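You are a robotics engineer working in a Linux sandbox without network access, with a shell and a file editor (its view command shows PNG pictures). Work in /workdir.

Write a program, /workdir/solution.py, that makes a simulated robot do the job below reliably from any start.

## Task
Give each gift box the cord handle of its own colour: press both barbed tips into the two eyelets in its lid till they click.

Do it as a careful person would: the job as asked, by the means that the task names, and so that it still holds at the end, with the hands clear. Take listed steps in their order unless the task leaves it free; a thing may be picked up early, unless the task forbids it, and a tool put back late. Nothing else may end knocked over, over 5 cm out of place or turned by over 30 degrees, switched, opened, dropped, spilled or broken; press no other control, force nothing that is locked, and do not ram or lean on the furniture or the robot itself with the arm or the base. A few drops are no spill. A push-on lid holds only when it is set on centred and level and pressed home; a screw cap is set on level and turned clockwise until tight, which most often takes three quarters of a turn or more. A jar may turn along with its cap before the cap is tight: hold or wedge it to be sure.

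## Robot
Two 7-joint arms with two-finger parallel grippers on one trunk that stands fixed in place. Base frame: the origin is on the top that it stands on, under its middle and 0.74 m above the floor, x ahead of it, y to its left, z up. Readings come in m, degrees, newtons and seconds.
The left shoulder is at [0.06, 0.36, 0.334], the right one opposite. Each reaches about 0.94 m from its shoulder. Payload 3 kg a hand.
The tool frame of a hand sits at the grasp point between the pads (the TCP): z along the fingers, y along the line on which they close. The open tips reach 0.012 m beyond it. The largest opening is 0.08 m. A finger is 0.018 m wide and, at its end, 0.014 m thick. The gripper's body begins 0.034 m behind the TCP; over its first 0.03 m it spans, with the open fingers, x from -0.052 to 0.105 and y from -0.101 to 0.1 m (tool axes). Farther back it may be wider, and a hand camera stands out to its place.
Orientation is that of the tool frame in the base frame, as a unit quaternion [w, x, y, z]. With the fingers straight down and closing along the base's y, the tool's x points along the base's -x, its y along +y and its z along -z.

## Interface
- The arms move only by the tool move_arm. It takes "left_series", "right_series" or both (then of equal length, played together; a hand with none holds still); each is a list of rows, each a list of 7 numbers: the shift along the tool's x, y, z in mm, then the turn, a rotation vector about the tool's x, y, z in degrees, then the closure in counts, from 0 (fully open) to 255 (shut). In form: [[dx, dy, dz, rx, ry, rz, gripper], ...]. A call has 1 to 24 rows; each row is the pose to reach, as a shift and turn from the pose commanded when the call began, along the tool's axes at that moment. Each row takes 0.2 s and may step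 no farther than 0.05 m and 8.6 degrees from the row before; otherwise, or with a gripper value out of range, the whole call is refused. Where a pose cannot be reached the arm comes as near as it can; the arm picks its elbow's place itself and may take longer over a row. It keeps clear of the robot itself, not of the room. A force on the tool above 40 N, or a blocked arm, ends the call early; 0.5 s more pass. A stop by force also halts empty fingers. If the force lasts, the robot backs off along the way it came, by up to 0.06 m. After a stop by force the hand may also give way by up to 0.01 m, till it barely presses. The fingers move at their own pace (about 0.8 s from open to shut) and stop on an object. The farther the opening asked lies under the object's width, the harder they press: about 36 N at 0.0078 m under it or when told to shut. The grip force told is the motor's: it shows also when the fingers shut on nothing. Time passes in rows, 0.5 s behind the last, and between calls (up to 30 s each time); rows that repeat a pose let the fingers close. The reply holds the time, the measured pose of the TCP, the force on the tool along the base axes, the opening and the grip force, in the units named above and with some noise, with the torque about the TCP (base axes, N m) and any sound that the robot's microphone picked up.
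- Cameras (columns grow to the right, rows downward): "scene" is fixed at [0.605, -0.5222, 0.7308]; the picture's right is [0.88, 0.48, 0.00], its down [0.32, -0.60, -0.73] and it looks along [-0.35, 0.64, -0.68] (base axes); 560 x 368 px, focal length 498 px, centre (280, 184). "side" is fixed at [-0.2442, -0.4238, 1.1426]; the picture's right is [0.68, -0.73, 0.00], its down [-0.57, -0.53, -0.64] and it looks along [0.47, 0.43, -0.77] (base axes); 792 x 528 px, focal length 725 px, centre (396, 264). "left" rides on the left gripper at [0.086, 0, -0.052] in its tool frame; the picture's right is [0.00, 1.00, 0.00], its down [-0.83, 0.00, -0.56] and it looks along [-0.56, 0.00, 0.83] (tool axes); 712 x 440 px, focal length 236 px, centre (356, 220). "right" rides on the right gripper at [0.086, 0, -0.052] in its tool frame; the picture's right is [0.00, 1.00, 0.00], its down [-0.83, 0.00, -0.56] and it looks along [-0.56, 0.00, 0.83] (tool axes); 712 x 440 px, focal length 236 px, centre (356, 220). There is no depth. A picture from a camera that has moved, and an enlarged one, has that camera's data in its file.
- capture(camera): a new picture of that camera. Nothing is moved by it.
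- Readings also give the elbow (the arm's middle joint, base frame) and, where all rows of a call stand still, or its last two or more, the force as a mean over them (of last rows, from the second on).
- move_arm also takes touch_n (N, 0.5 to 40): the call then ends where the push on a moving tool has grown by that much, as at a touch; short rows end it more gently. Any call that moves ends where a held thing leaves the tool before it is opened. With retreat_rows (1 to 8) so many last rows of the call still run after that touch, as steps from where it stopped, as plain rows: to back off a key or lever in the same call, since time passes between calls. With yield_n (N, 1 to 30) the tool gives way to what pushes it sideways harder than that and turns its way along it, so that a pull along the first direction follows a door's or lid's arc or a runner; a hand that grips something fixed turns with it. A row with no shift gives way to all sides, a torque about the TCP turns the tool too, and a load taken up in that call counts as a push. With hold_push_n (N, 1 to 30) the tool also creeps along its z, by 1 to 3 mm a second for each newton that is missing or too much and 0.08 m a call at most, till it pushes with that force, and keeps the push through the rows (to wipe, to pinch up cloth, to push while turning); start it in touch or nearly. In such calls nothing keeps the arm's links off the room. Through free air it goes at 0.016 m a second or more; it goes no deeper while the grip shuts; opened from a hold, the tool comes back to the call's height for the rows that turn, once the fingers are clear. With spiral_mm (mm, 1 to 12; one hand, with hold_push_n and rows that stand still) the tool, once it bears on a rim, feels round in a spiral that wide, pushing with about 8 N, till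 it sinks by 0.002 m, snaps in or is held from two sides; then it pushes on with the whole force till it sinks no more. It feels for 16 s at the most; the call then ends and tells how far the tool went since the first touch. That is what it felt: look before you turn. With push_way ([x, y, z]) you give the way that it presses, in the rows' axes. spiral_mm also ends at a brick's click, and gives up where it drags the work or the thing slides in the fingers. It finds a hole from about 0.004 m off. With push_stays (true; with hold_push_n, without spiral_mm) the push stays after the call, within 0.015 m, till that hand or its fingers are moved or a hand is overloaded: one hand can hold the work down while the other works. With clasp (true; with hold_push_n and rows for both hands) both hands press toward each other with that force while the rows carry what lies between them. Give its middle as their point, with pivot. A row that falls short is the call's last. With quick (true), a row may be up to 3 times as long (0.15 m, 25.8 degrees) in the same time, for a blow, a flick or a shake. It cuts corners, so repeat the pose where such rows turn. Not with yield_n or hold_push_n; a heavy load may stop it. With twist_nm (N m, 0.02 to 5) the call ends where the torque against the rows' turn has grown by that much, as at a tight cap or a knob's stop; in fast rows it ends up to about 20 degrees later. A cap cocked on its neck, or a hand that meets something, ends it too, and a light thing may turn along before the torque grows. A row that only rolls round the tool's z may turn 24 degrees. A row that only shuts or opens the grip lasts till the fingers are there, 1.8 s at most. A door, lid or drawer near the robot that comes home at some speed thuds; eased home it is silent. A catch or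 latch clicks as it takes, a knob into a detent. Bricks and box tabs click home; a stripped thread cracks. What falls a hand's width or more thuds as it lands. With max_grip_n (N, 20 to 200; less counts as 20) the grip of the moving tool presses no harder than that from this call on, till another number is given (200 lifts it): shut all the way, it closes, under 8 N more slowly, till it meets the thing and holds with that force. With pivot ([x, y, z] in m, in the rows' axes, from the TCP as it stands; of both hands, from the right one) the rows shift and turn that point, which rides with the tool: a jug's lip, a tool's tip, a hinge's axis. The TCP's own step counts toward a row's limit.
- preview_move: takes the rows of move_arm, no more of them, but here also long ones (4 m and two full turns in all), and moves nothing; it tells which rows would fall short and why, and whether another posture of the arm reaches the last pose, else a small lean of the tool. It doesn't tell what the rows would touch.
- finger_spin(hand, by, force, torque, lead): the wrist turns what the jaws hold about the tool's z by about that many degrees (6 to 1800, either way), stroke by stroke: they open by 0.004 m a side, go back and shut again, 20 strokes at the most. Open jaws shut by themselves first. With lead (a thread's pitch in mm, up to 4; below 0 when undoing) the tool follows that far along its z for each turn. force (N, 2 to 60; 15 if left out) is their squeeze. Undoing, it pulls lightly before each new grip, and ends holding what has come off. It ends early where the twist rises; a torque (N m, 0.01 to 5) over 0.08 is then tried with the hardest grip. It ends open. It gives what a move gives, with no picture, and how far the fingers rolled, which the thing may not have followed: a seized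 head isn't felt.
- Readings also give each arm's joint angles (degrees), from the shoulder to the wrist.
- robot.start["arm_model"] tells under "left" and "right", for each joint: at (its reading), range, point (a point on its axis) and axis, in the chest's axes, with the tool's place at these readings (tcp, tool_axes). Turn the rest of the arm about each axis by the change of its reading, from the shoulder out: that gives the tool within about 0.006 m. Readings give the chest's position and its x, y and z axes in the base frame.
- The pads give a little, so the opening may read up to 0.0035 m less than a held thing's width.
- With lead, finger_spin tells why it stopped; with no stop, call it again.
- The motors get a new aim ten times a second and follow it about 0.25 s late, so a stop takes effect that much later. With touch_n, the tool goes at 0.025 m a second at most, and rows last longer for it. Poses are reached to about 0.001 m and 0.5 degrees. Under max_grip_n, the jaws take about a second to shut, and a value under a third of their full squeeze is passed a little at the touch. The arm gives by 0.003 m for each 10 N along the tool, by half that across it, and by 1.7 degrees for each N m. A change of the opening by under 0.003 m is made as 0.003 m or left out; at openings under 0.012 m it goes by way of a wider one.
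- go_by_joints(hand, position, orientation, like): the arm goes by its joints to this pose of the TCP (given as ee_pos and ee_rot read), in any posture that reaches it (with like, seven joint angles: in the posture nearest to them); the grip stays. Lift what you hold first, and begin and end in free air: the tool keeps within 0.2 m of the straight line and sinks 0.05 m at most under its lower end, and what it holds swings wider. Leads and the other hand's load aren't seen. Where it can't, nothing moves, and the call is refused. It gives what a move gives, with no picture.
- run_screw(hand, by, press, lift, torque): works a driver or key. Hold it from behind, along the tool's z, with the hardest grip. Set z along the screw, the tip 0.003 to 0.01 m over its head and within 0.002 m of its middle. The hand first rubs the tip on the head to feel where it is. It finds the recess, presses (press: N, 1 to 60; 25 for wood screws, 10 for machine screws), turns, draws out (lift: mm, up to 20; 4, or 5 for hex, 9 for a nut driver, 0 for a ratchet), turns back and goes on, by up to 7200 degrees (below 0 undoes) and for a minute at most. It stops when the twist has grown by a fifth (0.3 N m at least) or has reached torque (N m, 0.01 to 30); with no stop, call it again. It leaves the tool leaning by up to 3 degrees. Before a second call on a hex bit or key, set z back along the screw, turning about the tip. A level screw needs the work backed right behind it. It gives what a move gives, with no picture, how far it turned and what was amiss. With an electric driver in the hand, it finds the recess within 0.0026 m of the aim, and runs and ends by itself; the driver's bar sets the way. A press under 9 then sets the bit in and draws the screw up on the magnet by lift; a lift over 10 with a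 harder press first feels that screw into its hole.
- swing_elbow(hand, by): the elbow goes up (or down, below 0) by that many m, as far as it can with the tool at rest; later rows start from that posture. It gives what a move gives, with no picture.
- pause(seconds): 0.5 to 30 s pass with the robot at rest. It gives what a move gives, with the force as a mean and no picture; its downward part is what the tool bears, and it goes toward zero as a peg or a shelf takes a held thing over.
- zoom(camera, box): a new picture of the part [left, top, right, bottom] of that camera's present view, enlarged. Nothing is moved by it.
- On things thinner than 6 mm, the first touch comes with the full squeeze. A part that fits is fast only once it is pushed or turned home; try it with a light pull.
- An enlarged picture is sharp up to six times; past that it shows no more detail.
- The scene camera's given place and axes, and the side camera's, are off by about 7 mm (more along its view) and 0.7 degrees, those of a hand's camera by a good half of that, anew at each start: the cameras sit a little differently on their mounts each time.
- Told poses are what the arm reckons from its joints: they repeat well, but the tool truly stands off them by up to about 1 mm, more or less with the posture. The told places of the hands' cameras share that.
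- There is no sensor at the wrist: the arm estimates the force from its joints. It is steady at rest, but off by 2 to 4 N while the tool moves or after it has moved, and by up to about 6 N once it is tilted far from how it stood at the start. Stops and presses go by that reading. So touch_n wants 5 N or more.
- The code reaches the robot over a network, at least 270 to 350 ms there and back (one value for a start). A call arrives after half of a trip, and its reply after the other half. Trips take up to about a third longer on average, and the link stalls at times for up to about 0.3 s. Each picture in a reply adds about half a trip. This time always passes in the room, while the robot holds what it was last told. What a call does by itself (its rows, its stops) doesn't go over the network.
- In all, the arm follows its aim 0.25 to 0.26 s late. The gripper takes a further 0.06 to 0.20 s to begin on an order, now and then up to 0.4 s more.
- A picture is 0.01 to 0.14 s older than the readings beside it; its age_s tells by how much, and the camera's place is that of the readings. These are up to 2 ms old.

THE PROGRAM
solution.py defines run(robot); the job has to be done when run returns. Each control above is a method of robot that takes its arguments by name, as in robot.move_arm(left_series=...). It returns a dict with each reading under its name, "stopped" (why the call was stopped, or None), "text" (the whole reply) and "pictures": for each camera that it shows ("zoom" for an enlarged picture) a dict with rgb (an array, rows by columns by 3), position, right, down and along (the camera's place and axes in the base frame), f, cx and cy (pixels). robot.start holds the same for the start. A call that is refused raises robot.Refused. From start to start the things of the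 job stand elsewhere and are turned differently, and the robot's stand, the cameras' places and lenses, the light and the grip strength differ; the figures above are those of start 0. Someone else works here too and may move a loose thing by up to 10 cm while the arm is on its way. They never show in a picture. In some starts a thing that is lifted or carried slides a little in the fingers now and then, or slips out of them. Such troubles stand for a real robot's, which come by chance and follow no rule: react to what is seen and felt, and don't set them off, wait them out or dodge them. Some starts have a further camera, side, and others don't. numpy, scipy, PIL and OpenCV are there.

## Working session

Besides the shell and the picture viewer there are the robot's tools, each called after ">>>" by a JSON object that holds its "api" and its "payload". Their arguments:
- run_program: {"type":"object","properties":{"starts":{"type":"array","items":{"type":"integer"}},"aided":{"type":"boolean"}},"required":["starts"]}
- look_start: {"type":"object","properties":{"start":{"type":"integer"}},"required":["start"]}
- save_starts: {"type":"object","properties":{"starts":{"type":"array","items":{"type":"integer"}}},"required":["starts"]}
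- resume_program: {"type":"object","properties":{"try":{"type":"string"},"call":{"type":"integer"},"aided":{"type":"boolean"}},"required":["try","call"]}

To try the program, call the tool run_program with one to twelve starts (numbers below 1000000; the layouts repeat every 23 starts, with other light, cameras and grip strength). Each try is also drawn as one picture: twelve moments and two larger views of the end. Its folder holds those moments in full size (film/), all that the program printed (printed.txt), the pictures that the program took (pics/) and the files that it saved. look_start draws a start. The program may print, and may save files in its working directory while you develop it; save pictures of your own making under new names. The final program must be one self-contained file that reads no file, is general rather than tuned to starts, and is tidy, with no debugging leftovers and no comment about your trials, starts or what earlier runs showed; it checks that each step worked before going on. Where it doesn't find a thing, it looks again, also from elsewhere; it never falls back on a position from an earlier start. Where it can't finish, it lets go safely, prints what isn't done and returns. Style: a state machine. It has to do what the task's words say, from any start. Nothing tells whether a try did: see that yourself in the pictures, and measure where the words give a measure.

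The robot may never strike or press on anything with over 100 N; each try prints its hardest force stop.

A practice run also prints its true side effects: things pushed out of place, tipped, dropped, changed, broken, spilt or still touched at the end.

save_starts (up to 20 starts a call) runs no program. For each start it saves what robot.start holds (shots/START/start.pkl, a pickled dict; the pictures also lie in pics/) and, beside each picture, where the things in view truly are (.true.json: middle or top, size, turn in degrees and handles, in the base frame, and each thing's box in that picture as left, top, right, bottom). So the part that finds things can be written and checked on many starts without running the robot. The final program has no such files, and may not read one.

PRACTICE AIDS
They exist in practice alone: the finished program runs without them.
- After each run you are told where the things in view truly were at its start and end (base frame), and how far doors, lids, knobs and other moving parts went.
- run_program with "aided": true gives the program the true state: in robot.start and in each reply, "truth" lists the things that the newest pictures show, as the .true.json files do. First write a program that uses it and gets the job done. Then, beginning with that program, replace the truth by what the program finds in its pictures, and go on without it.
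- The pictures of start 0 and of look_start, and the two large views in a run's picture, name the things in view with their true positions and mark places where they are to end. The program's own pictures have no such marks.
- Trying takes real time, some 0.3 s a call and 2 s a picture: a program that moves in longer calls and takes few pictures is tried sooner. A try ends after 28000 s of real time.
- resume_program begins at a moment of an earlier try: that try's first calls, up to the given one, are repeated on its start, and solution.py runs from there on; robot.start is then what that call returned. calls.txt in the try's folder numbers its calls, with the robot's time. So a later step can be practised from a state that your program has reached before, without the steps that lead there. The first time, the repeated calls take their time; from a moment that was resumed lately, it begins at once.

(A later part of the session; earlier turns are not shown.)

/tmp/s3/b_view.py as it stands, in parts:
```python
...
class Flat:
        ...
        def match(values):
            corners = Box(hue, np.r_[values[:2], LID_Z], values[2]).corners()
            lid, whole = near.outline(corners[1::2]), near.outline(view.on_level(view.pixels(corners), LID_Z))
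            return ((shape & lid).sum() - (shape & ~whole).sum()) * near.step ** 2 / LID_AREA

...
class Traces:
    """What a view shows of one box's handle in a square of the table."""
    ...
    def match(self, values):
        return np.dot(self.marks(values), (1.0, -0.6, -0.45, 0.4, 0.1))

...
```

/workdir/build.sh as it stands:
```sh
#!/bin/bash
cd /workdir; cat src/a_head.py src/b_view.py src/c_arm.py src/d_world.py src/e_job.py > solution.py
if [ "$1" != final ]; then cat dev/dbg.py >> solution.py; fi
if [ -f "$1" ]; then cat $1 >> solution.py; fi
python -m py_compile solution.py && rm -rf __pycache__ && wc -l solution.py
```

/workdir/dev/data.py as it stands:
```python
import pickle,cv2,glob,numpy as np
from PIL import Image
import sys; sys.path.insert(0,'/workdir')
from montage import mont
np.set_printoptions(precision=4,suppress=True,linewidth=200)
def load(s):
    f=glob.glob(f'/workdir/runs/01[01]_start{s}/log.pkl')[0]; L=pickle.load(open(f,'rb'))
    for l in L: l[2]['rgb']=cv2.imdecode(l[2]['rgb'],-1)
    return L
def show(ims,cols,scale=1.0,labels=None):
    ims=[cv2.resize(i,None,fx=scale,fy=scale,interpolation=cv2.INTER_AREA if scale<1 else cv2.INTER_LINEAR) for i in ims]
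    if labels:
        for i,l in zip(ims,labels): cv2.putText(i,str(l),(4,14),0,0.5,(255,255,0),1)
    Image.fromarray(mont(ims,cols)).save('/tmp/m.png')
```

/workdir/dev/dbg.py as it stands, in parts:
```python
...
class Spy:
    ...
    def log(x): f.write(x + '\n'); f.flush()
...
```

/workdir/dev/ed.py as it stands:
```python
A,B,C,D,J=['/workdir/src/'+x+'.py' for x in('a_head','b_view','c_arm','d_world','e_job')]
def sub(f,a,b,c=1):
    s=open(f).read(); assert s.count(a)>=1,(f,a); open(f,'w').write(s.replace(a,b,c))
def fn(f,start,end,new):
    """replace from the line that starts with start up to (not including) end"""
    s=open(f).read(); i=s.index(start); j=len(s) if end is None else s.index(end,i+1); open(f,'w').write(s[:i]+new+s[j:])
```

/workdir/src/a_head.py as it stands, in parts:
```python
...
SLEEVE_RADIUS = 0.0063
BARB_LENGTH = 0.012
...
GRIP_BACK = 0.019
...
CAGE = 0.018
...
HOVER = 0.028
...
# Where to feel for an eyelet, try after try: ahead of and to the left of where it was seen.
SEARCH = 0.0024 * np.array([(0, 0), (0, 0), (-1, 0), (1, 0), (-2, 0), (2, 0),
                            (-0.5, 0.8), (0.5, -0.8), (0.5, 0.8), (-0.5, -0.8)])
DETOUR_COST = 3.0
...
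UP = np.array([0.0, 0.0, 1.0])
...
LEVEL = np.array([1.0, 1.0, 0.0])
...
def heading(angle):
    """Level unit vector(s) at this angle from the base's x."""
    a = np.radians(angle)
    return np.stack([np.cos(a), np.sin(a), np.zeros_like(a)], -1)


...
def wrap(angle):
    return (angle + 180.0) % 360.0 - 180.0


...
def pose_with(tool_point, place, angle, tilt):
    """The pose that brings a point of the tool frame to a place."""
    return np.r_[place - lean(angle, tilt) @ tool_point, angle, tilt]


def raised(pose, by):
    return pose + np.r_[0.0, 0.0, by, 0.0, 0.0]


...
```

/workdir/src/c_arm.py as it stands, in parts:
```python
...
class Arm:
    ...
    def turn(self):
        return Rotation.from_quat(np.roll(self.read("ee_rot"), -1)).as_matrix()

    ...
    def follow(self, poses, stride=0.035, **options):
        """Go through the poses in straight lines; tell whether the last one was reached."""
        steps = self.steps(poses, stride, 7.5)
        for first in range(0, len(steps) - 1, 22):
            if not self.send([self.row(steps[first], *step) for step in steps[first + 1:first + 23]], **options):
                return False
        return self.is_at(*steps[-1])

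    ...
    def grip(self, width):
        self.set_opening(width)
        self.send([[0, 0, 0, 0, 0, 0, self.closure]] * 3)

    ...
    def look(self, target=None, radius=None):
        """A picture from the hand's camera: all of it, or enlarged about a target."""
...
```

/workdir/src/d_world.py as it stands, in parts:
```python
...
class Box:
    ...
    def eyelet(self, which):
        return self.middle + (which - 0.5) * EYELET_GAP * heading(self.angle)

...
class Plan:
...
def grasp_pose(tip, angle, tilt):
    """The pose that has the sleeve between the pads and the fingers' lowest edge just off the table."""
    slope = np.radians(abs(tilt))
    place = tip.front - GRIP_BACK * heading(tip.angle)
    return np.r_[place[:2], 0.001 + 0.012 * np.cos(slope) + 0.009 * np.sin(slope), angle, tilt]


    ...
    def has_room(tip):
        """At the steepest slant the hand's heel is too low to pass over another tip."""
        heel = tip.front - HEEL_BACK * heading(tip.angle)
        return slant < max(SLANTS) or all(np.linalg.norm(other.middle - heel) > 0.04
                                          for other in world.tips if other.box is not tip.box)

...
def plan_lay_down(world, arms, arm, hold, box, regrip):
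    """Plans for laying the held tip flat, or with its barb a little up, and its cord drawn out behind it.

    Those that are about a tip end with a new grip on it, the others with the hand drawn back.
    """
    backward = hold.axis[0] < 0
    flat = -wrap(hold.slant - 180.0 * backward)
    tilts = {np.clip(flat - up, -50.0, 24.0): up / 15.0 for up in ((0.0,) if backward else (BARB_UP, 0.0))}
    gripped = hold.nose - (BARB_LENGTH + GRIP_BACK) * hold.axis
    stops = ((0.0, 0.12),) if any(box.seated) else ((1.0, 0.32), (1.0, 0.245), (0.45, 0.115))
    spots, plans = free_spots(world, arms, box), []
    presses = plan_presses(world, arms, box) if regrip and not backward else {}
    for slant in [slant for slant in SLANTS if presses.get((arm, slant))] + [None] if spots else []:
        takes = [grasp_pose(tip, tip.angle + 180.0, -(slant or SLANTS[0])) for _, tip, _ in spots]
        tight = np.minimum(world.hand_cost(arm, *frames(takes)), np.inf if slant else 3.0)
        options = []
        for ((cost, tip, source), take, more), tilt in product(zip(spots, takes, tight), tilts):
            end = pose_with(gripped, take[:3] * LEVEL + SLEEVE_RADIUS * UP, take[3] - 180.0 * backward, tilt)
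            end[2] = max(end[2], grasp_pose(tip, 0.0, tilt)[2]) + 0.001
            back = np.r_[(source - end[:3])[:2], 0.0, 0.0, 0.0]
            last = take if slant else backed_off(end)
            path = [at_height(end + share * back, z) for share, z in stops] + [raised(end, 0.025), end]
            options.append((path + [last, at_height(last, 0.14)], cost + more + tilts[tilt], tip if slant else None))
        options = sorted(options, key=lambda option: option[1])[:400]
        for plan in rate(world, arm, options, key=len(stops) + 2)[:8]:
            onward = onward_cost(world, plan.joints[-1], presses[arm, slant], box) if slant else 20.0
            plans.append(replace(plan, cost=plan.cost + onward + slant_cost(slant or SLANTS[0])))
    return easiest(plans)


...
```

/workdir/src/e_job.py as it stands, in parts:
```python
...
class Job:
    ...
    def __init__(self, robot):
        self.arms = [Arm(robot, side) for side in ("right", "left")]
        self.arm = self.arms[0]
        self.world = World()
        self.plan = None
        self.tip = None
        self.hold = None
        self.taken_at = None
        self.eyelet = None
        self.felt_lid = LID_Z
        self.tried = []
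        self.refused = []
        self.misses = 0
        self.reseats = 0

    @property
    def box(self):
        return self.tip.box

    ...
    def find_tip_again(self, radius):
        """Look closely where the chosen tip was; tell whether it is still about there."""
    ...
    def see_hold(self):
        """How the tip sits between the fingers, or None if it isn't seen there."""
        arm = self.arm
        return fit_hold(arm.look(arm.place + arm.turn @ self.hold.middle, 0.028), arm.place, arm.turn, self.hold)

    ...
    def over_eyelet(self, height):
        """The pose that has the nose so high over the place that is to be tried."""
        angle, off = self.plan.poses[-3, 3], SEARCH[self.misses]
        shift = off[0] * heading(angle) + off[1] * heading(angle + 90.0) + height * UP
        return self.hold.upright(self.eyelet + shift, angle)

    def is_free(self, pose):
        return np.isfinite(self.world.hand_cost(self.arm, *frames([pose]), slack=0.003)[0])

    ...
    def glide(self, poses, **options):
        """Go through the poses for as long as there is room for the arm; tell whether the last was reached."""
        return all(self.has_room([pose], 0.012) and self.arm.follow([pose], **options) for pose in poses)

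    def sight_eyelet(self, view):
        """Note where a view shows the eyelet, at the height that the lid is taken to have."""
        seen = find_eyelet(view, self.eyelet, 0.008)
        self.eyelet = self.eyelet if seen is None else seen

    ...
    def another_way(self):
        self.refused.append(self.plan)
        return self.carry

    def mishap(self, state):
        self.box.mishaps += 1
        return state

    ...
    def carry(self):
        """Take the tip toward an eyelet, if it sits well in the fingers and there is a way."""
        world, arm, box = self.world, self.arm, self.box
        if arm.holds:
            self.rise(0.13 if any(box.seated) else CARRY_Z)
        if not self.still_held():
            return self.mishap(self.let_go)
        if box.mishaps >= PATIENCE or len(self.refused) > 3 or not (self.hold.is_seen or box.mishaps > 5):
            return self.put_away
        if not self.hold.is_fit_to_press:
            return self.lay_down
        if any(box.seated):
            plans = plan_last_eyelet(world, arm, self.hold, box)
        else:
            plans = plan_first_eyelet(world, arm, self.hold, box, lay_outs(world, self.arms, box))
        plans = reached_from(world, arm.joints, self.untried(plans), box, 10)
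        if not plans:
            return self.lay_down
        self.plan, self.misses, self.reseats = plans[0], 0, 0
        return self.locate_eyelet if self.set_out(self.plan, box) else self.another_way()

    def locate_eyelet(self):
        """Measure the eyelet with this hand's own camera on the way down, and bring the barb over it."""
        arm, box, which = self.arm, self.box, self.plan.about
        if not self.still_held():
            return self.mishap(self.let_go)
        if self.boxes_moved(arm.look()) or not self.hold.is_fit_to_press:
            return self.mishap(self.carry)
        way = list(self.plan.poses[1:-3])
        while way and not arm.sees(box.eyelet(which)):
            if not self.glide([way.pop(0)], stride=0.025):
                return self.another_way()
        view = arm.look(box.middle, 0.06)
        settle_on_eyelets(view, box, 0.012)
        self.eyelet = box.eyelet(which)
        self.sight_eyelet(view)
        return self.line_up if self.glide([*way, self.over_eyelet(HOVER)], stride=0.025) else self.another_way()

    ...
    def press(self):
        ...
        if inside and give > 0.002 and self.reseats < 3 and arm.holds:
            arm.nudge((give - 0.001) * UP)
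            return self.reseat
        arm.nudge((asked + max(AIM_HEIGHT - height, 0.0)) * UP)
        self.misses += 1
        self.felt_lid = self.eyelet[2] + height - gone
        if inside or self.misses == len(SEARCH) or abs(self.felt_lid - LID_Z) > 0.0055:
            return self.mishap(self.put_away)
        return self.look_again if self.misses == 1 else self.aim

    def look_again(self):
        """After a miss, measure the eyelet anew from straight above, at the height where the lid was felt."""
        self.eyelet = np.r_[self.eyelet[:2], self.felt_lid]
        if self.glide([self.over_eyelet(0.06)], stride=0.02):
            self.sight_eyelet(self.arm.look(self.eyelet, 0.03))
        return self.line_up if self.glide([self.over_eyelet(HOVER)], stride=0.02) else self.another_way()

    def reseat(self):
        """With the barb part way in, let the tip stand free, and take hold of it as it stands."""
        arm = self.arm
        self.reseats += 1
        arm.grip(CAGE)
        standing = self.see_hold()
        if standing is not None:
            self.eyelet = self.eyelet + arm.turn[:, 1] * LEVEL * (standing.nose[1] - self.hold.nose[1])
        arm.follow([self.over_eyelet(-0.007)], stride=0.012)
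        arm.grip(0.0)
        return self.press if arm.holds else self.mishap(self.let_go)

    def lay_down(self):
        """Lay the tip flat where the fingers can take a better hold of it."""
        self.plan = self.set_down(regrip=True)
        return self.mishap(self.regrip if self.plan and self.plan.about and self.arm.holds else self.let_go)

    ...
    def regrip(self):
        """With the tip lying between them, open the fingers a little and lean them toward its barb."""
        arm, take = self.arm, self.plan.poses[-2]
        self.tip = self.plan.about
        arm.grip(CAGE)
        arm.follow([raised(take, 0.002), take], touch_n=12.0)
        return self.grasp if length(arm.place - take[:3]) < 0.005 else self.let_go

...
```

```bash
cd /workdir && cat src/b_view.py; cat dev/dbg.py; cat lg.sh; ls runs dev
```

```text
# ---------------------------------------------------------------- pictures

class View:
    """A picture with its camera; the mount is the camera's shift and turn from its told place."""

    def __init__(self, picture, mount):
        self.picture = picture
        self.rgb = picture["rgb"]
        self.focal, self.middle = picture["f"], np.array([picture["cx"], picture["cy"]])
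        told = np.array([picture["right"], picture["down"], picture["along"]]).T
        self.origin = picture["position"] + told @ mount[:3]
        self.axes = told @ Rotation.from_rotvec(mount[3:]).as_matrix()

    def pixels(self, points):
        """Array coordinates (column, row) of points."""
        seen = (points - self.origin) @ self.axes
        return self.middle - 0.5 + self.focal * seen[..., :2] / np.maximum(seen[..., 2:], 1e-3)

    def rays(self, pixels):
        flat = (pixels + 0.5 - self.middle) / self.focal
        return unit(np.concatenate([flat, np.ones_like(flat[..., :1])], -1) @ self.axes.T)

    def on_level(self, pixels, z):
        rays = self.rays(np.asarray(pixels, float))
        return self.origin + rays * ((z - self.origin[2]) / np.minimum(rays[..., 2:], -1e-3))

    def shows(self, points):
        """Whether all these points are in the picture and are seen well from above."""
        pixels, steep = self.pixels(points), unit(self.origin - points)[..., 2] > 0.4
        return bool(steep.all() and (pixels > 0).all() and (pixels < self.rgb.shape[1::-1]).all())

    def sample(self, points):
        """The colours seen at a grid of points; black where the picture doesn't reach."""
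        where = self.pixels(points).astype(np.float32)
        return cv2.remap(self.rgb, where[..., 0], where[..., 1], cv2.INTER_LINEAR)


class Flat:
    """What a view shows of a level square, redrawn as seen from straight above."""

    def __init__(self, view, middle, reach, step):
        ticks = np.arange(-reach, reach + step / 2, step)
        self.step = step
        self.points = middle + np.stack([*np.meshgrid(ticks, ticks, indexing="ij"), np.zeros((len(ticks),) * 2)], -1)
        self.rgb = view.sample(self.points).astype(np.float32)

    def cells(self, points):
        return (points - self.points[0, 0])[..., :2] / self.step

    def at(self, layer, points):
        return map_coordinates(layer, np.moveaxis(self.cells(points), -1, 0), order=1)

    def disc(self, radius):
        size = int(radius / self.step)
        return (np.hypot(*np.mgrid[-size:size + 1, -size:size + 1]) <= radius / self.step).astype(np.uint8)

    def blur(self, layer, sigma):
        return cv2.GaussianBlur(layer.astype(np.float32), (0, 0), sigma / self.step)

    def outline(self, points):
        """The cells inside the convex hull of points."""
        hull = cv2.convexHull(np.round(16 * self.cells(points)[:, ::-1]).clip(-1e6, 1e6).astype(np.int32))
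        return cv2.fillConvexPoly(np.zeros(self.rgb.shape[:2], np.uint8), hull, 1, shift=4) > 0

    def joins(self, mask, one, other):
        """Whether two points lie on the same piece of a mask."""
        pieces = cv2.connectedComponents(mask.astype(np.uint8))[1]
        rows, columns = self.cells(np.array([one, other])).astype(int).clip(0, len(pieces) - 1).T
        return len(set(pieces[rows, columns])) == 1

    def blobs(self, mask, radius):
        """The mask's parts that are thick enough to hold a disc."""
        count, labels = cv2.connectedComponents(cv2.morphologyEx(mask.astype(np.uint8), cv2.MORPH_OPEN,
                                                                 self.disc(radius)))
        return [labels == label for label in range(1, count)]


def colour_plane(rgb):
    """Each colour as a complex number: its angle is the hue and its size the saturation."""
    rgb = rgb.astype(np.float32)
    return rgb @ np.exp(2j * np.pi / 3 * np.arange(3)).astype(np.complex64) / (rgb.max(-1) + 10)


def tint(rgb, hue):
    """How much each colour is of this hue, from 0 to 1."""
    colour = colour_plane(rgb) * np.complex64(np.exp(-1j * np.radians(hue)))
    return np.clip((colour.real - 1.1 * np.abs(colour.imag)) / 0.4, 0.0, 1.0)


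def vivid_hues(view):
    """The hues of the strongly coloured things in a view."""
    colour = colour_plane(cv2.blur(view.rgb, (3, 3)))
    counts = np.histogram(np.angle(colour[np.abs(colour) > 0.4], deg=True), 360, (-180, 180))[0]
    counts = gaussian_filter1d(counts.astype(float), 5.0, mode="wrap")
    tallest = np.max([np.roll(counts, shift) for shift in range(-25, 26)], 0)
    return np.flatnonzero((counts == tallest) & (counts > 0.03 * counts.max())) - 179.5


def polish(score, start, steps):
    """The nearby arguments that give the highest score, and that score."""
    simplex = np.vstack([np.zeros(len(steps)), np.eye(len(steps))])
    best = minimize(lambda change: -score(start + change * steps), simplex[0], method="Nelder-Mead",
                    options={"initial_simplex": simplex, "xatol": 0.03, "fatol": 1e-3})
    return start + best.x * steps, -best.fun


def find_eyelet(view, near, reach):
    """The middle of the pale or dark dot on a lid within reach of a place, or None."""
    flat = Flat(view, near, reach + 0.009, 0.0004)
    chroma = flat.blur(flat.rgb.max(-1) - flat.rgb.min(-1), 0.0005)
    lid = np.median(chroma)
    if lid < 15:
        return None
    lack = np.clip(1 - chroma / lid, 0.0, 1.0)
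    dot = flat.disc(0.8 * EYELET_RADIUS)
    round_it = heading(np.arange(0.0, 360.0, 30.0)) * 0.007
    inside = cv2.filter2D(lack, -1, dot / dot.sum())
    within = np.linalg.norm(flat.points - near, axis=-1) < reach
    places = flat.points[within]
    contrast = inside[within] - np.sort(flat.at(lack, places[:, None] + round_it), 1)[:, -2]
    if contrast.max() < 0.2:
        return None
    middle = places[contrast.argmax()]
    level = 0.4 * flat.at(inside, middle[None])[0]
    for _ in range(3):
        weight = np.clip(lack - level, 0.0, level) * (np.linalg.norm(flat.points - middle, axis=-1) < 0.0058)
        middle = np.average(flat.points.reshape(-1, 3), 0, weight.ravel() + 1e-9)
    return middle


def find_box(view, hue, farthest):
    """The box of this hue by its outline, no farther ahead than given, or None."""
    flat = Flat(view, np.array([0.35, 0.0, LID_Z]), 0.52, 0.004)
    found = []
    for blob in flat.blobs(tint(flat.rgb, hue) > 0.5, 0.016):
        if not 0.6 < blob.sum() * flat.step ** 2 / LID_AREA < 3.5:
            continue
        middle = flat.points[blob].mean(0)
        if middle[0] > farthest or not view.shows(middle):
            continue
        near = Flat(view, middle, 0.13, 0.0015)
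        parts = near.blobs(tint(near.rgb, hue) > 0.5, 0.004)
        if not parts:
            continue
        shape = max(parts, key=np.sum)

        def match(values):
            corners = Box(hue, np.r_[values[:2], LID_Z], values[2]).corners()
            lid, whole = near.outline(corners[1::2]), near.outline(view.on_level(view.pixels(corners), LID_Z))
            return ((shape & lid).sum() - (shape & ~whole).sum()) * near.step ** 2 / LID_AREA

        first = max((np.r_[middle[:2], angle] for angle in range(0, 180, 15)), key=match)
        found.append(polish(match, first, np.array([0.008, 0.008, 8.0])))
    values, score = max(found, key=lambda fit: fit[1], default=(np.zeros(3), 0.0))
    box = Box(hue, np.r_[values[:2], LID_Z], values[2])
    return box if score > 0.87 and view.shows(box.corners()[1::2]) else None


def settle_on_eyelets(view, box, reach=0.008):
    """Move a box onto those of its empty eyelets that the view shows, and tell how many they are."""
    seen = {which: find_eyelet(view, box.eyelet(which), reach) for which in (0, 1) if not box.seated[which]}
    seen = {which: place for which, place in seen.items() if place is not None}
    if len(seen) == 2:
        if abs(np.linalg.norm(seen[1] - seen[0]) - EYELET_GAP) > 0.004:
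            return 0
        box.angle = bearing(seen[1] - seen[0])
    if seen:
        box.middle = box.middle + np.mean([place - box.eyelet(which) for which, place in seen.items()], 0)
    return len(seen)


def patch(along, across):
    return np.array(list(product(along, across))) / 1000


SLEEVE_SPOTS = patch(np.arange(-18.5, 0, 3.4), (-4.5, -1.5, 1.5, 4.5))
BESIDE_SPOTS = patch(np.arange(-17.0, 0, 3.0), (-8.5, 8.5))
AHEAD_SPOTS = patch((1.5, 4.0), (-4.5, -1.5, 1.5, 4.5))
BARB_SPOTS = patch((3.0, 5.0, 7.0, 9.0), (-1.0, 1.0))
BESIDE_BARB_SPOTS = patch((4.0, 8.0), (-7.0, 7.0))
CORD_SPOTS = patch((-25.0, -28.0), (0.0,))


class Traces:
    """What a view shows of one box's handle in a square of the table."""

    def __init__(self, view, box, boxes, middle, reach, step):
        self.box, self.boxes = box, boxes
        self.flat = flat = Flat(view, np.r_[middle[:2], SLEEVE_RADIUS], reach, step)
        self.colour = colour = tint(flat.rgb, box.hue)
        for other in boxes:
            hidden = flat.outline(view.on_level(view.pixels(other.corners()), SLEEVE_RADIUS))
            colour[cv2.dilate(hidden.astype(np.uint8), flat.disc(0.003)) > 0] = 0.0
        for blob in flat.blobs(colour > 0.5, 0.012):
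            colour[cv2.dilate(blob.astype(np.uint8), flat.disc(0.006)) > 0] = 0.0
        self.soft, self.light = flat.blur(colour, 0.0007), flat.blur(np.log(flat.rgb.min(-1) + 10), 0.0007)

    @property
    def places(self):
        """The places that the handle covers."""
        return self.flat.points[self.colour > 0.35]

    def marks(self, values):
        """For a sleeve's front and heading: the colour on, beside and ahead of it, the barb and the cord."""
        axes = np.array([heading(values[2]), heading(values[2] + 90.0)])

        def mean(layer, spots):
            return self.flat.at(layer, np.r_[values[:2], 0.0] + spots @ axes).mean()

        barb = np.clip(mean(self.light, BARB_SPOTS) - mean(self.light, BESIDE_BARB_SPOTS), -0.3, 0.6)
        return (mean(self.soft, SLEEVE_SPOTS), mean(self.soft, BESIDE_SPOTS), mean(self.soft, AHEAD_SPOTS),
                barb, mean(self.soft, CORD_SPOTS))

    def match(self, values):
        return np.dot(self.marks(values), (1.0, -0.6, -0.45, 0.4, 0.1))

    def tip_near(self, values):
        values, score = polish(self.match, values, np.array([0.002, 0.002, 8.0]))
        return Tip(self.box, np.r_[values[:2], SLEEVE_RADIUS], wrap(values[2]), score)

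    def tips(self):
        """The tips that lie flat, the clearest first."""
        flat, found, tips = self.flat, [], []
        for blob in flat.blobs(self.colour > 0.5, 0.004):
            places = flat.points[blob][:, :2]
            order = places[np.argsort(places @ np.linalg.eigh(np.cov(places.T))[1][:, 1])]
            for part in np.array_split(order, int(np.clip(len(order) * flat.step ** 2 / 0.00016, 1, 6))):
                guesses = (np.r_[part.mean(0) + 0.011 * heading(angle)[:2], angle] for angle in range(0, 360, 15))
                found.append(self.tip_near(max(guesses, key=self.match)))
        for tip in sorted(found, key=lambda tip: -tip.score):
            has_barb = self.marks(np.r_[tip.front[:2], tip.angle])[3] > 0.08
            if tip.score > 0.68 and has_barb and all(tip.is_apart_from(other) for other in tips):
                tips.append(tip)
        if len(tips) > 1:
            any_colour = np.max([tint(flat.rgb, other.hue) for other in self.boxes], 0)
            ends = tips[0].middle, tips[1].middle
            covered = flat.joins(any_colour > 0.15, *ends) and not flat.joins(self.colour > 0.15, *ends)
            tips[0].covered = tips[1].covered = covered
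        return tips


def fit_mount(views, eyelets):
    """The camera's shift and turn that make these views agree on the eyelets, or None if they show too few."""
    sightings = []
    for view in views:
        seen = {k: find_eyelet(view, eyelet, 0.018) for k, eyelet in enumerate(eyelets)}
        seen = {k: view.pixels(place) for k, place in seen.items() if place is not None}
        if seen:
            sightings.append((view.picture, list(seen), np.array(list(seen.values()))))
    if len(sightings) < 4:
        return None

    def misses(values):
        mount, places = values[:6], values[6:].reshape(-1, 2)
        parts = [(View(picture, mount).on_level(pixels, LID_Z)[:, :2] - places[which]).ravel() / 0.0003
                 for picture, which, pixels in sightings]
        return np.concatenate(parts + [mount / np.repeat([0.004, 0.008], 3), (places - eyelets[:, :2]).ravel() / 0.02])

    values = np.r_[np.zeros(6), eyelets[:, :2].ravel()]
    for scale in (10.0, 1.0):
        fit = least_squares(misses, values, loss="cauchy", f_scale=scale, x_scale=0.001)
        values = fit.x
    return values[:6] if np.median(np.abs(fit.fun)) < 2.0 else None


def tip_edges():
    """Points on the edges of an eight-sided tip that points along x, from its nose.

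    Each row has the place, the edge's direction, the normals of the faces that meet
    there, and whether the edge is on the round barb and so shows only as an outline.
    """
    def corner(ring, angle):
        back, radius = TIP_PROFILE[ring]
        return np.r_[-back, radius / np.cos(np.pi / 8) * heading(angle)[:2]]

    def normal(ring, angle):
        back, wider = TIP_PROFILE[ring + 1] - TIP_PROFILE[ring]
        return np.r_[wider, back * heading(angle)[:2]]

    edges = []
    for ring, angle in product(range(1, len(TIP_PROFILE) - 1), np.arange(0.0, 360.0, 45.0)):
        start, face = corner(ring, angle + 22.5), normal(ring, angle)
        edges.append((start, corner(ring, angle - 22.5), face, normal(ring - 1, angle), False))
        if TIP_PROFILE[ring + 1, 0] > TIP_PROFILE[ring, 0]:
            edges.append((start, corner(ring + 1, angle + 22.5), face, normal(ring, angle + 45.0),
                          TIP_PROFILE[ring, 0] < BARB_LENGTH))
    rows = []
    for start, end, *rest in edges:
        count = int(np.linalg.norm(end - start) / 0.0016) + 1
        rows += [np.hstack([start + (end - start) * (k + 0.5) / count, unit(end - start), *rest]) for k in range(count)]
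    return np.array(rows)


TIP_EDGES = tip_edges()


class Edges:
    """Which way a view's edges run, with faint and strong ones made alike."""

    def __init__(self, view, blur):
        smooth = cv2.GaussianBlur(np.sqrt(view.rgb.astype(np.float32) + 4), (0, 0), blur)
        down, right = np.gradient(smooth, axis=(0, 1))
        twice = ((right + 1j * down) ** 2).sum(-1)
        size = np.sqrt(np.abs(twice)).astype(np.float32)
        twice /= (size + 1e-6) * (cv2.dilate(size, np.ones((2 * int(2 * blur) + 1,) * 2, np.uint8)) + 0.08 / blur)
        self.view, self.layer = view, np.dstack([twice.real, twice.imag]).astype(np.float32)

    def match(self, noses, axes):
        """How well a tip with each of these noses and axes fits the edges, from 0 to 1."""
        place, way, one, other = np.split(TIP_EDGES[:, :12], 4, axis=1)
        eye = (self.view.origin - noses)[:, None] @ axes - place
        one, other = (eye * one).sum(-1) > 0, (eye * other).sum(-1) > 0
        seen = np.where(TIP_EDGES[:, 12] > 0, one ^ other, one | other)
        pixels, further = (self.view.pixels(noses[:, None] + points @ axes.transpose(0, 2, 1))
                           for points in (place, place + 1e-4 * way))
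        angle = 2 * np.arctan2(*np.moveaxis(further - pixels, -1, 0)[::-1])
        found = cv2.remap(self.layer, pixels.astype(np.float32), None, cv2.INTER_LINEAR)
        across = -found[..., 0] * np.cos(angle) - found[..., 1] * np.sin(angle)
        return (seen * np.maximum(across, 0.0)).sum(1) / seen.sum(1)


def fit_tip(view, tips_at, ticks):
    """The values at which a tip fits a view best, and how well; the search starts from a grid of ticks.

    tips_at gives the noses and the axes for rows of values.
    """
    steps = np.array([row[1] - row[0] for row in ticks])
    moves = np.array([move for move in product((-1, 0, 1), repeat=len(ticks)) if np.abs(move).sum() <= 2])
    values = np.array(list(product(*ticks)), float)
    edges = Edges(view, 3.0)
    scores = np.concatenate([edges.match(*tips_at(part)) for part in np.array_split(values, len(values) // 400 + 1)])
    for blur, share, rounds, kept in ((3.0, 0.45, 3, 12), (1.8, 0.22, 4, 6), (1.2, 0.09, 6, 3)):
        edges, values = Edges(view, blur), values[np.argsort(-scores)[:kept]]
        for _ in range(rounds):
            near = values[:, None] + share * steps * moves
            scores = edges.match(*tips_at(near.reshape(-1, len(ticks)))).reshape(near.shape[:2])
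            values, scores = near[np.arange(len(near)), scores.argmax(1)], scores.max(1)
    return values[scores.argmax()], scores.max()


def rolled(along, side, roll):
    """Axes of tips with these directions, rolled about them."""
    cos, sin = np.moveaxis(heading(roll)[..., :2, None], -2, 0)
    third = np.cross(along, side)
    return np.stack([along, cos * side + sin * third, cos * third - sin * side], -1)


def fit_hold(view, place, turn, hold):
    """How the tip sits in the fingers by the hand's own view, or None if it isn't seen there.

    Its distance and slant are the least sure, so they are changed only where that fits clearly better.
    """
    ray = unit(hold.middle - CAMERA_AT)
    shifts = np.array([np.cross(ray, SIDE), SIDE, ray]) / 1000

    def tips_at(values):
        roll, across, side, farther, slant = np.pad(values, ((0, 0), (0, 5 - values.shape[1]))).T
        along = heading(hold.slant + slant)[:, [0, 2, 1]]
        noses = hold.middle + np.c_[across, side, farther] @ shifts + TIP_LENGTH / 2 * along
        return place + noses @ turn.T, turn @ rolled(along, SIDE, roll)

    ticks = [(0, 22.5), np.arange(-10, 10.1, 0.625), np.arange(-1.5, 1.6, 0.75)]
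    values, score = fit_tip(view, tips_at, ticks)
    others, other_score = fit_tip(view, tips_at, ticks + [(-6, 0, 6), np.arange(-24, 25, 12)])
    if other_score > max(score + 0.07, 0.39):
        values = others
    elif score < (0.29 if abs(values[1]) < 3.0 else 0.35):
        return None
    nose, axes = (part[0] for part in tips_at(values[None]))
    return Hold((nose - place) @ turn, bearing((axes[:, 0] @ turn)[::2]))


# ---- development wrapper
import pickle, time, traceback
np.set_printoptions(precision=4, suppress=True, linewidth=220)
TIME_OUT = 1000
MORE_STATES = ()
def hook(spy, cur, log, seq): pass
class Spy:
    def __init__(s, robot, log):
        s.r, s.log, s.start, s.Refused, s.n, s.t, s.truth = robot, log, robot.start, robot.Refused, 0, 0.0, robot.start.get('truth')
        s.known = {}
    def __getattr__(s, name):
        def call(**k):
            s.n += 1
            try: r = getattr(s.r, name)(**k)
            except s.Refused as e:
                s.log(f'    #{s.n} {name} REFUSED {str(e)[:200]}'); raise
            s.t = r.get('time_s', s.t); s.truth = r.get('truth', s.truth)
            side = k.get('hand') or k.get('camera') or ('left' if 'left_series' in k else 'right')
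            o = f'    #{s.n} {s.t:.1f} {name} {side[0]}'
            if name == 'preview_move': o += ' ' + r['text'][:200].replace('\n', ' ')
            elif name in ('move_arm', 'go_by_joints'):
                if name == 'move_arm': o += ' n%d %s' % (len(k[side + '_series']), np.round(k[side + '_series'][-1], 1))
                else: o += ' like %s' % np.round(k['like'])
                o += ' -> %s F %s w %.4f q %s' % (np.array(r[side + '_ee_pos']), np.array(r[side + '_wrist_force']), r[side + '_gripper_width'], np.round(r[side + '_joint angles']))
                if r['stopped']: o += ' STOPPED ' + str(r['stopped'])
            o += ''.join(' <' + l + '>' for l in r.get('text', '').split('\n') if 'heard' in l)
            s.log(o)
            for t in r.get('truth') or []:
                if 'gift' in t['name']:
                    c = np.r_[t['centre'], t['yaw'] / 1000]; old = s.known.get(t['name'])
                    if old is not None and np.abs(c - old).max() > 0.0025: s.log(f'    TRUTH moved {t["name"]} {old} -> {c}')
                    if old is None or np.abs(c - old).max() > 0.0025: s.known[t['name']] = c
            return r
        return call
SHORT = dict(survey='S', choose='c', approach='a', grasp='g', carry='C', locate_eyelet='l', line_up='u', aim='m', reseat='X', put_away='A', press='P', lay_down='L', regrip='R', let_go='o ', finish='F', start='', find_boxes='', calibrate='', recover='!', look_again='k')
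SHORT.update({k: '[' + k + ']' for k in MORE_STATES})
real_run = run
def run(robot):
    import functools
    f = open('log.txt', 'w')
    def log(x): f.write(x + '\n'); f.flush()
    spy = Spy(robot, log); seq = []; shots = []; worlds = {}; cur = {}
    look = Arm.look
    def spy_look(arm, *a):
        job = cur['job']; v = look(arm, *a); p = dict(v.picture); p['rgb'] = cv2.imencode('.png', p['rgb'])[1]
        shots.append(dict(n=spy.n, state=seq[-1], side=arm.side, pic=p, mount=arm.mount, place=arm.place, turn=arm.turn, args=a, truth=spy.truth,
                          hold=job.hold and (job.hold.nose, job.hold.slant), hue=job.tip and job.box.hue, width=float(arm.read('gripper_width')),
                          boxes=[(b.hue, b.middle, b.angle, list(b.seated)) for b in job.world.boxes], foot=job.world.chart_foot))
        return v
    Arm.look = spy_look
    fh = fit_hold
    def spy_fit(view, place, turn, hold, *a):
        h = fh(view, place, turn, hold, *a); log('    hold %s %.1f -> %s' % (hold.nose * 1000, hold.slant, h and '%s %.1f' % (h.nose * 1000, h.slant))); return h
    globals()['fit_hold'] = spy_fit
    def wrapped(name, method):
        @functools.wraps(method)
        def state(job):
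            cur['job'] = job; cur['state'] = name
            t0 = time.process_time(); log(f'{name} @{spy.t:.1f} #{spy.n}'); seq.append(name)
            W = job.world
            if name in ('choose', 'carry', 'lay_down', 'put_away') + MORE_STATES:
                ix = W.boxes.index
                worlds[spy.n, name] = dict(boxes=[(b.hue, b.middle, b.angle, list(b.seated), b.mishaps) for b in W.boxes], foot=W.chart_foot,
                    tips=[(ix(t.box), t.front, t.angle, t.score, t.covered) for t in W.tips], cords={ix(b): c for b, c in W.cords.items()},
                    hold=job.hold and (job.hold.nose, job.hold.slant), box=job.tip and ix(job.box), side=job.arm.side, joints=job.arm.joints, mounts=[a.mount for a in job.arms])
            try: nxt = method(job)
            except Exception:
                log(traceback.format_exc()); print(traceback.format_exc()[-500:]); raise
            if name in ('survey', 'find_boxes', 'locate_eyelet', 'line_up'): log('  boxes ' + '; '.join('%d %s %.1f %s m%d' % (b.hue, b.middle[:2], b.angle, np.array(b.seated, int), b.mishaps) for b in W.boxes))
            if name in ('locate_eyelet', 'line_up', 'look_again', 'reseat', 'press') and job.eyelet is not None: log('  eyelet %s felt %.4f' % (job.eyelet, job.felt_lid))
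            if name == 'survey': log('  tips ' + '; '.join('%d %s %.0f s%.2f c%d' % (t.box.hue, t.front.round(3), t.angle, t.score, t.covered) for t in W.tips))
            if name == 'calibrate': log('  mounts ' + ' '.join(str(a.mount * 1000) for a in job.arms))
            if name in ('choose', 'carry', 'lay_down') and job.plan and job.tip: log('  plan %s hue %d cost %.1f first %s last %s about %s' % (job.plan.arm.side, job.box.hue, job.plan.cost, job.plan.poses[0].round(3), job.plan.poses[-1].round(3), job.plan.about if isinstance(job.plan.about, int) else ''))
            log('  cpu %.1f' % (time.process_time() - t0))
            if spy.t > TIME_OUT: log('TIME OUT'); return None
            return nxt
        return state
    for name in SHORT: setattr(Job, name, wrapped(name, getattr(Job, name)))
    hook(spy, cur, log, seq)
    real_run(spy)
    pickle.dump(shots, open('shots.pkl', 'wb'))
    pickle.dump((worlds, {k: v for k, v in robot.start.items() if k != 'truth'}), open('worlds.pkl', 'wb'))
    print('%.0f s' % spy.t, ''.join(SHORT.get(x, x) for x in seq), [sum(b.seated) for b in cur['job'].world.boxes])
#!/bin/bash
# lg.sh run from to : condensed log between call numbers
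awk -v a=${2:-0} -v b=${3:-99999} '{ if (match($0,/#[0-9]+/)) n=substr($0,RSTART+1,RLENGTH-1)+0; if (n>=a && n<=b) print }' /workdir/runs/$1/log.txt | grep -vE "zoom|capture|cpu|is in reach" | sed 's/ n[0-9]* \[[^]]*\]//; s/like \[[^]]*\]//; s/  */ /g' | cut -c1-${4:-170}
dev:
align.py
align2.py
bk.py
cal.py
cal1.py
collect.py
data.py
dbg.py
e1.py
e2.py
e3.py
e4.py
e5.py
e6.py
e7.py
e8.py
e9.py
ed.py
elbow.py
elbow2.py
feas.py
feas2.py
fh.py
fh2.py
g1.py
inhand.py
kin.py
kinc.py
lib0.py
mk.py
mounts.pkl
odd.py
outl.py
pole.py
press.py
press2.py
rp.py
sh.py
t1.py
t10.py
t11.py
t2.py
t3.py
t3b.py
t4.py
t5.py
t6.py
t7.py
t8.py
t9.py
w1.py
w2.py
w3.py
w4.py

runs:
002_start0
003_start0
004_start0
005_start0
006_start0
007_start0
008_start0
009_start0
010_start0
010_start5
011_start1
011_start10
011_start11
011_start2
011_start3
011_start4
011_start6
011_start7
011_start8
011_start9
012_start0
012_start4
013_start0
013_start1
013_start2
013_start3
013_start5
013_start6
013_start7
013_start8
014_start0
014_start7
015_start0
015_start3
016_start0
016_start5
016_start7
016_start8
017_start8
018_start0
018_start1
018_start31
018_start5
018_start54
018_start8
019_start0
020_start1
020_start10
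020_start11
020_start2
020_start3
020_start31
020_start4
020_start5
020_start6
020_start7
020_start8
020_start9
021_start23
021_start24
021_start25
021_start26
021_start27
021_start28
021_start29
021_start30
021_start32
021_start33
021_start34
021_start77
022_start23
022_start28
022_start34
022_start47
022_start48
022_start49
022_start50
022_start51
022_start52
022_start53
022_start55
022_start77
```

View /workdir/start0/pics/000_side.png

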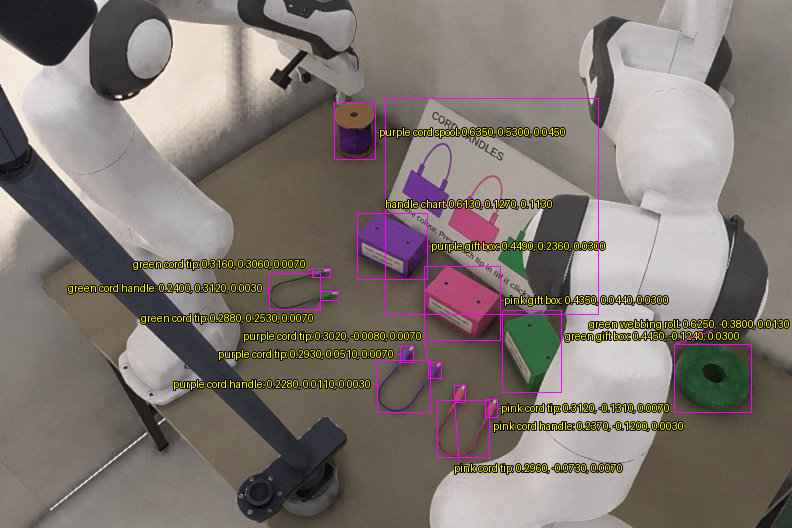

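```bash
cd /workdir && ls runs/022_start23 runs/022_start23/film | head -40; cat dev/odd.py dev/sh.py dev/mk.py dev/rp.py; for r in runs/022_*; do echo $r $(tail -1 $r/printed.txt); done
```

```text
runs/022_start23:
calls.txt
film
film.png
log.txt
pics
printed.txt
shots.pkl
solution.py
worlds.pkl

runs/022_start23/film:
00_0s.png
01_25s.png
02_64s.png
03_87s.png
04_112s.png
05_148s.png
06_176s.png
07_224s.png
08_281s.png
09_363s.png
10_448s.png
11_551s.png
"""odd.py run pattern : print the log of the states that match a pattern of state letters"""
import sys,re
short = dict(survey='S', choose='c', approach='a', grasp='g', carry='C', locate_eyelet='l', line_up='u', aim='m', reseat='X', put_away='A', press='P', lay_down='L', regrip='R', let_go='o', finish='F', drag='D', shake_off='H', pinch='p')
def blocks(run):
    out=[]
    for l in open(f'/workdir/runs/{run}/log.txt').read().split('\n'):
        if re.match(r'[a-z_]+ @',l): out.append([short.get(l.split()[0],'?'),[l]])
        elif out: out[-1][1].append(l)
    return out
if __name__=='__main__':
  for run in sys.argv[2:]:
    Bk=blocks(run); seq=''.join(b[0] for b in Bk)
    for m in re.finditer(sys.argv[1],seq):
        print('==',run,m.start(),m.group())
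        a,b=m.span(1) if m.groups() else m.span()
        for blk in Bk[a:b]:
            for l in blk[1]:
                if re.search('zoom|capture|cpu|is in reach',l): continue
                l=re.sub(r' n\d+ \[[^]]*\]','',l); l=re.sub(r'like \[[^]]*\]','',l); l=re.sub(' +',' ',l).replace('move_arm','mv').replace('go_by_joints','gj')
                print(l[:230])
import sys,pickle,cv2,numpy as np,glob
sys.path.insert(0,'/workdir/dev')
from data import show
def shots(run):
    S=pickle.load(open(glob.glob(f'/workdir/runs/{run}')[0]+'/shots.pkl','rb'))
    for s in S: s['pic']['rgb']=cv2.imdecode(s['pic']['rgb'],-1)
    return S
if __name__=='__main__':
    # sh.py run cols scale filter(expr on s)
    S=[s for s in shots(sys.argv[1]) if eval(sys.argv[4],dict(s,np=np,r=s['args'][1] if s['args'] else 0))]
    show([s['pic']['rgb'] for s in S],int(sys.argv[2]),float(sys.argv[3]),['%d %s'%(s['n'],s['state']) for s in S]); print(len(S))
"""mk.py start test.py : solution.py = library + a resumed test"""
import sys,pickle
s=pickle.load(open(f'/workdir/shots/{sys.argv[1]}/start.pkl','rb'))
lib=''.join(open(f'/workdir/src/{f}.py').read() for f in('a_head','b_view','c_arm','d_world','e_job'))
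pre='''
np.set_printoptions(precision=4, suppress=True, linewidth=220)
def resumed(robot):
    r=robot.pause(seconds=0.5); robot.start.update(r)
    robot.start['arm_model']=%r
    robot.start['pictures']={k:dict(f=f,rgb=np.zeros((440,712,3))) for k,f in %r.items()}
'''%(s['arm_model'],{k:s['pictures'][k]['f'] for k in('left','right')})
open('/workdir/solution.py','w').write(lib+pre+open(sys.argv[2]).read())
import sys,time,pickle
for f in('a_head','b_view','c_arm','d_world'): exec(open(f'/workdir/src/{f}.py').read())
np.set_printoptions(precision=3,suppress=True,linewidth=200)
def make(w,start):
    W=World(); W.boxes=[Box(*b) for b in w['boxes']]; W.chart_foot=w['foot']
    W.tips=[Tip(W.boxes[t[0]],*t[1:]) for t in w['tips']]; W.cords={W.boxes[k]:c for k,c in w['cords'].items()}
    class R: pass
    R.start=start
    return W,[Arm(R,x) for x in('right','left')]
def replay(run,n,name='choose'):
    ws,start=pickle.load(open(f'/workdir/runs/{run}/worlds.pkl','rb'))
    return (*make(ws[n,name],start),ws[n,name])
runs/022_start23 550 s ScagClumPo ScagClumPo ScagClumPo Scao ScagCLRgClumPo ScagCLRgClumPo ScagCLRgClumPo SF [2, 2, 2]
runs/022_start28 562 s ScagClumPo ScagClumPo ScagClumPo ScagCLRgClumPo ScagCLo ScagCLRgClumPo ScagCLRgClumPo SF [2, 2, 2]
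runs/022_start34 632 s ScagClumPkumPo ScagCLRgClumPo ScagClumPo ScagCLRgo ScagClumPo ScagCClumPkumPXPo ScagCLRgClumPXo ScScSF [1, 2, 2]
runs/022_start47 553 s ScagCLRgClumPo ScagCLRgClumPkumPo ScagClumPo ScagCLRgClumPo ScagClumPo ScagCLRgClumPo SF [2, 2, 2]
runs/022_start48 497 s ScagClumPo ScagCLRgClumPo ScagClumPo ScagCLRgClumPo ScagClumPo ScagCLRgClumPo SF [2, 2, 2]
runs/022_start49 497 s ScagClumPo ScagClumPo ScagClumPo ScagClumPXPo ScagClumPkumPo ScagCLRgClumPo SF [2, 2, 2]
runs/022_start50 537 s ScagClumPo ScagClumPo ScagCLRgCCClumPo ScagCLRgClumPo ScagClumPo ScagClumPo SF [2, 2, 2]
runs/022_start51 638 s ScagClumPo ScagClumPo ScagClumPo ScagCLRgClumPo ScagCLo ScacacagCLo ScagCLRgClumPo ScagCLRgClumPo SF [2, 2, 2]
runs/022_start52 572 s ScagClumPXPo ScagClumPo ScagCLRgClumPo ScagClumPo ScagCLo ScagCLRgClumPo ScagClumPo SF [2, 2, 2]
runs/022_start53 519 s ScagClumPo ScagClumPo ScagCLRgClumPo ScagClumPo ScagCLRgClumPo ScagClumPo SF [2, 2, 2]
runs/022_start55 558 s ScagClumPo ScagClumPo ScacagCLRgClumPo ScagCLRgClumPo ScagCLRgClumPo ScagCLRgClumPo SF [2, 2, 2]
runs/022_start77 676 s ScagClumPo ScagCLRgClumPo ScagCLRgClumPo ScagCLRgClumPo ScagCLRgClumPo ScagCLRgo ScagCLRgo ScacagCLo ScagCLRgClumPo SF [2, 2, 2]
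```

```bash
cd /workdir && cp -r src /tmp/src_022 && cat > /tmp/e.py <<'EOF'
import sys; sys.path.insert(0,'/workdir/dev')
from ed import *
# 1 cord steering
sub(J,'''    def is_free(self, pose):''','''    def way_to_hover(self):
        """Down to over the eyelet; where there is room, by a way that leaves the slack cord lying to one side."""
        hover, across = self.over_eyelet(HOVER), heading(self.box.angle + 90.0)
        across = across * np.sign(across @ heading(hover[3]))
        for far in (0.05, 0.04, 0.03) if any(self.box.seated) else ():
            aside = hover + np.r_[far * across, 0.0, 0.0]
            way = [raised(aside, 0.05), raised(aside, -0.005), hover]
            if all(map(self.is_free, way)) and self.has_room(way, 0.004):
                return way
        return [hover]

    def is_free(self, pose):''')
sub(J,'self.glide([*way, self.over_eyelet(HOVER)], stride=0.025)','self.glide(way + self.way_to_hover(), stride=0.025)')
# 4 re-sighting
sub(A,'''SEARCH = 0.0024 * np.array([(0, 0), (0, 0), (-1, 0), (1, 0), (-2, 0), (2, 0),
                            (-0.5, 0.8), (0.5, -0.8), (0.5, 0.8), (-0.5, -0.8)])''',
'''SEARCH = 0.0024 * np.array([(0, 0), (-1, 0), (1, 0), (-2, 0), (2, 0),
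                            (-0.5, 0.8), (0.5, -0.8), (0.5, 0.8), (-0.5, -0.8)])''')
sub(J,'''        self.misses = 0
        self.reseats = 0
''','''        self.misses = 0
        self.looks = 0
        self.reseats = 0
''')
sub(J,'self.plan, self.misses, self.reseats = plans[0], 0, 0','self.plan, self.misses, self.looks, self.reseats = plans[0], 0, 0, 0')
sub(J,'''        return self.look_again if self.misses == 1 else self.aim
''','''        is_news = not self.looks or abs(self.felt_lid - self.eyelet[2]) > 0.0012
        return self.look_again if is_news and self.looks < 3 else self.aim
''')
fn(J,'    def look_again(self):','    def lay_down(self):','''    def look_again(self):
        """After a miss, measure the eyelet anew from straight above, at the height where the lid was felt."""
        self.eyelet, self.misses, self.looks = np.r_[self.eyelet[:2], self.felt_lid], 0, self.looks + 1
        if self.glide([self.over_eyelet(0.07)], stride=0.02):
            self.sight_eyelet(self.arm.look(self.eyelet, 0.03))
        return self.line_up if self.glide(self.way_to_hover(), stride=0.02) else self.another_way()

    def reseat(self):
        """With the barb part way in, let the tip stand free, and take hold of it as it stands."""
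        arm = self.arm
        self.reseats += 1
        arm.grip(CAGE)
        standing = self.see_hold()
        if standing is not None:
            self.eyelet = self.eyelet + arm.turn[:, 1] * LEVEL * (standing.nose[1] - self.hold.nose[1])
        self.hold.nose = self.hold.nose - max(self.hold.stick_out - BARB_LENGTH - GRIP_BACK, 0.0) * self.hold.axis
        arm.follow([self.over_eyelet(-0.007)], stride=0.012)
        arm.grip(0.0)
        return self.press if arm.holds else self.mishap(self.let_go)

''')
sub(D,'''    @property
    def is_fit_to_press(self):
        """Whether the tip slants so that the hand can set it upright, and stands out far enough."""
        return 27.0 < self.slant < 62.0 and self.nose @ self.axis > 0.026
''','''    @property
    def stick_out(self):
        return self.nose @ self.axis

    @property
    def is_fit_to_press(self):
        """Whether the tip slants so that the hand can set it upright, and is held near the end of its sleeve."""
        return 27.0 < self.slant < 62.0 and 0.026 < self.stick_out < 0.0355
''')
# 3 regrip
sub(J,'''        arm.follow([raised(take, 0.002), take], touch_n=12.0)
        return self.grasp if''','''        arm.follow([raised(take, 0.002)], touch_n=12.0)
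        if self.find_tip_again(0.03) and self.is_free(grasp_pose(self.tip, *take[3:])):
            take = grasp_pose(self.tip, *take[3:])
        arm.follow([take], touch_n=12.0)
        return self.grasp if''')
sub(D,'''            end = pose_with(gripped, take[:3] * LEVEL + SLEEVE_RADIUS * UP, take[3] - 180.0 * backward, tilt)
''','''            place = take[:3] * LEVEL + SLEEVE_RADIUS * UP - 0.003 * tilts[tilt] * heading(tip.angle)
            end = pose_with(gripped, place, take[3] - 180.0 * backward, tilt)
''')
sub('/workdir/dev/dbg.py','''    def wrapped(name, method):''','''    tn = Traces.tip_near
    def spy_near(self, values):
        t = tn(self, values)
        if cur['state'] in ('regrip', 'approach'): log('    tip %s -> along %.1f side %.1f turn %.0f s%.2f' % (values, 1000 * (t.front[:2] - values[:2]) @ heading(values[2])[:2], 1000 * (t.front[:2] - values[:2]) @ heading(values[2] + 90)[:2], wrap(t.angle - values[2]), t.score))
        return t
    Traces.tip_near = spy_near
    def wrapped(name, method):''')
EOF
python /tmp/e.py && ./build.sh && grep -l "held thing left" runs/0[12]*/log.txt; python - <<'EOF'
import re,glob,numpy as np
# distribution of stick_out in 'carry' states of run 022
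v=[]
for f in glob.glob('/workdir/runs/02[12]_*/log.txt'):
    st=None
    for l in open(f):
        m=re.match(r'([a-z_]+) @',l)
        if m: st=m.group(1)
        m=re.search(r'hold .* -> \[(.*)\] (.*)',l)
        if m and st=='aim':
            n=np.array(m.group(1).split(),float); s=np.radians(float(m.group(2)))
            v.append(n[0]*np.cos(s)+n[2]*np.sin(s))
print(np.sort(np.round(v,1)))
EOF
```

```text
1773 solution.py
runs/013_start1/log.txt
runs/016_start8/log.txt
runs/021_start77/log.txt
[27.9 28.5 29.  29.2 29.2 29.2 29.2 29.3 29.3 29.4 29.4 29.4 29.4 29.5
 29.6 29.6 29.6 29.6 29.6 29.7 29.7 29.8 29.8 29.8 29.8 29.9 29.9 29.9
 30.  30.  30.  30.1 30.1 30.1 30.1 30.1 30.1 30.2 30.2 30.2 30.2 30.2
 30.3 30.3 30.3 30.4 30.4 30.4 30.5 30.5 30.5 30.5 30.5 30.5 30.6 30.6
 30.6 30.7 30.7 30.7 30.7 30.7 30.7 30.7 30.7 30.7 30.8 30.8 30.8 30.8
 30.8 30.8 30.9 30.9 30.9 30.9 30.9 30.9 31.  31.  31.  31.  31.  31.
 31.  31.  31.1 31.1 31.1 31.1 31.2 31.2 31.2 31.2 31.2 31.2 31.2 31.2
 31.2 31.3 31.3 31.3 31.3 31.4 31.4 31.4 31.4 31.4 31.5 31.5 31.5 31.6
 31.6 31.6 31.6 31.6 31.6 31.7 31.7 31.7 31.7 31.7 31.7 31.7 31.8 31.8
 31.9 31.9 31.9 31.9 31.9 32.  32.  32.  32.  32.1 32.1 32.1 32.2 32.2
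 32.2 32.2 32.3 32.3 32.3 32.3 32.4 32.4 32.5 32.5 32.5 32.6 32.6 32.7
 32.7 32.7 32.8 32.9 32.9 33.  33.1 33.1 33.2 33.3 33.3 33.3 33.3 33.4
 33.5 33.7 33.8 33.8 33.9 33.9 33.9 33.9 34.  34.1 34.8 34.8 35.4 35.5
 35.7 35.8 36.1 37.9 37.9]
```

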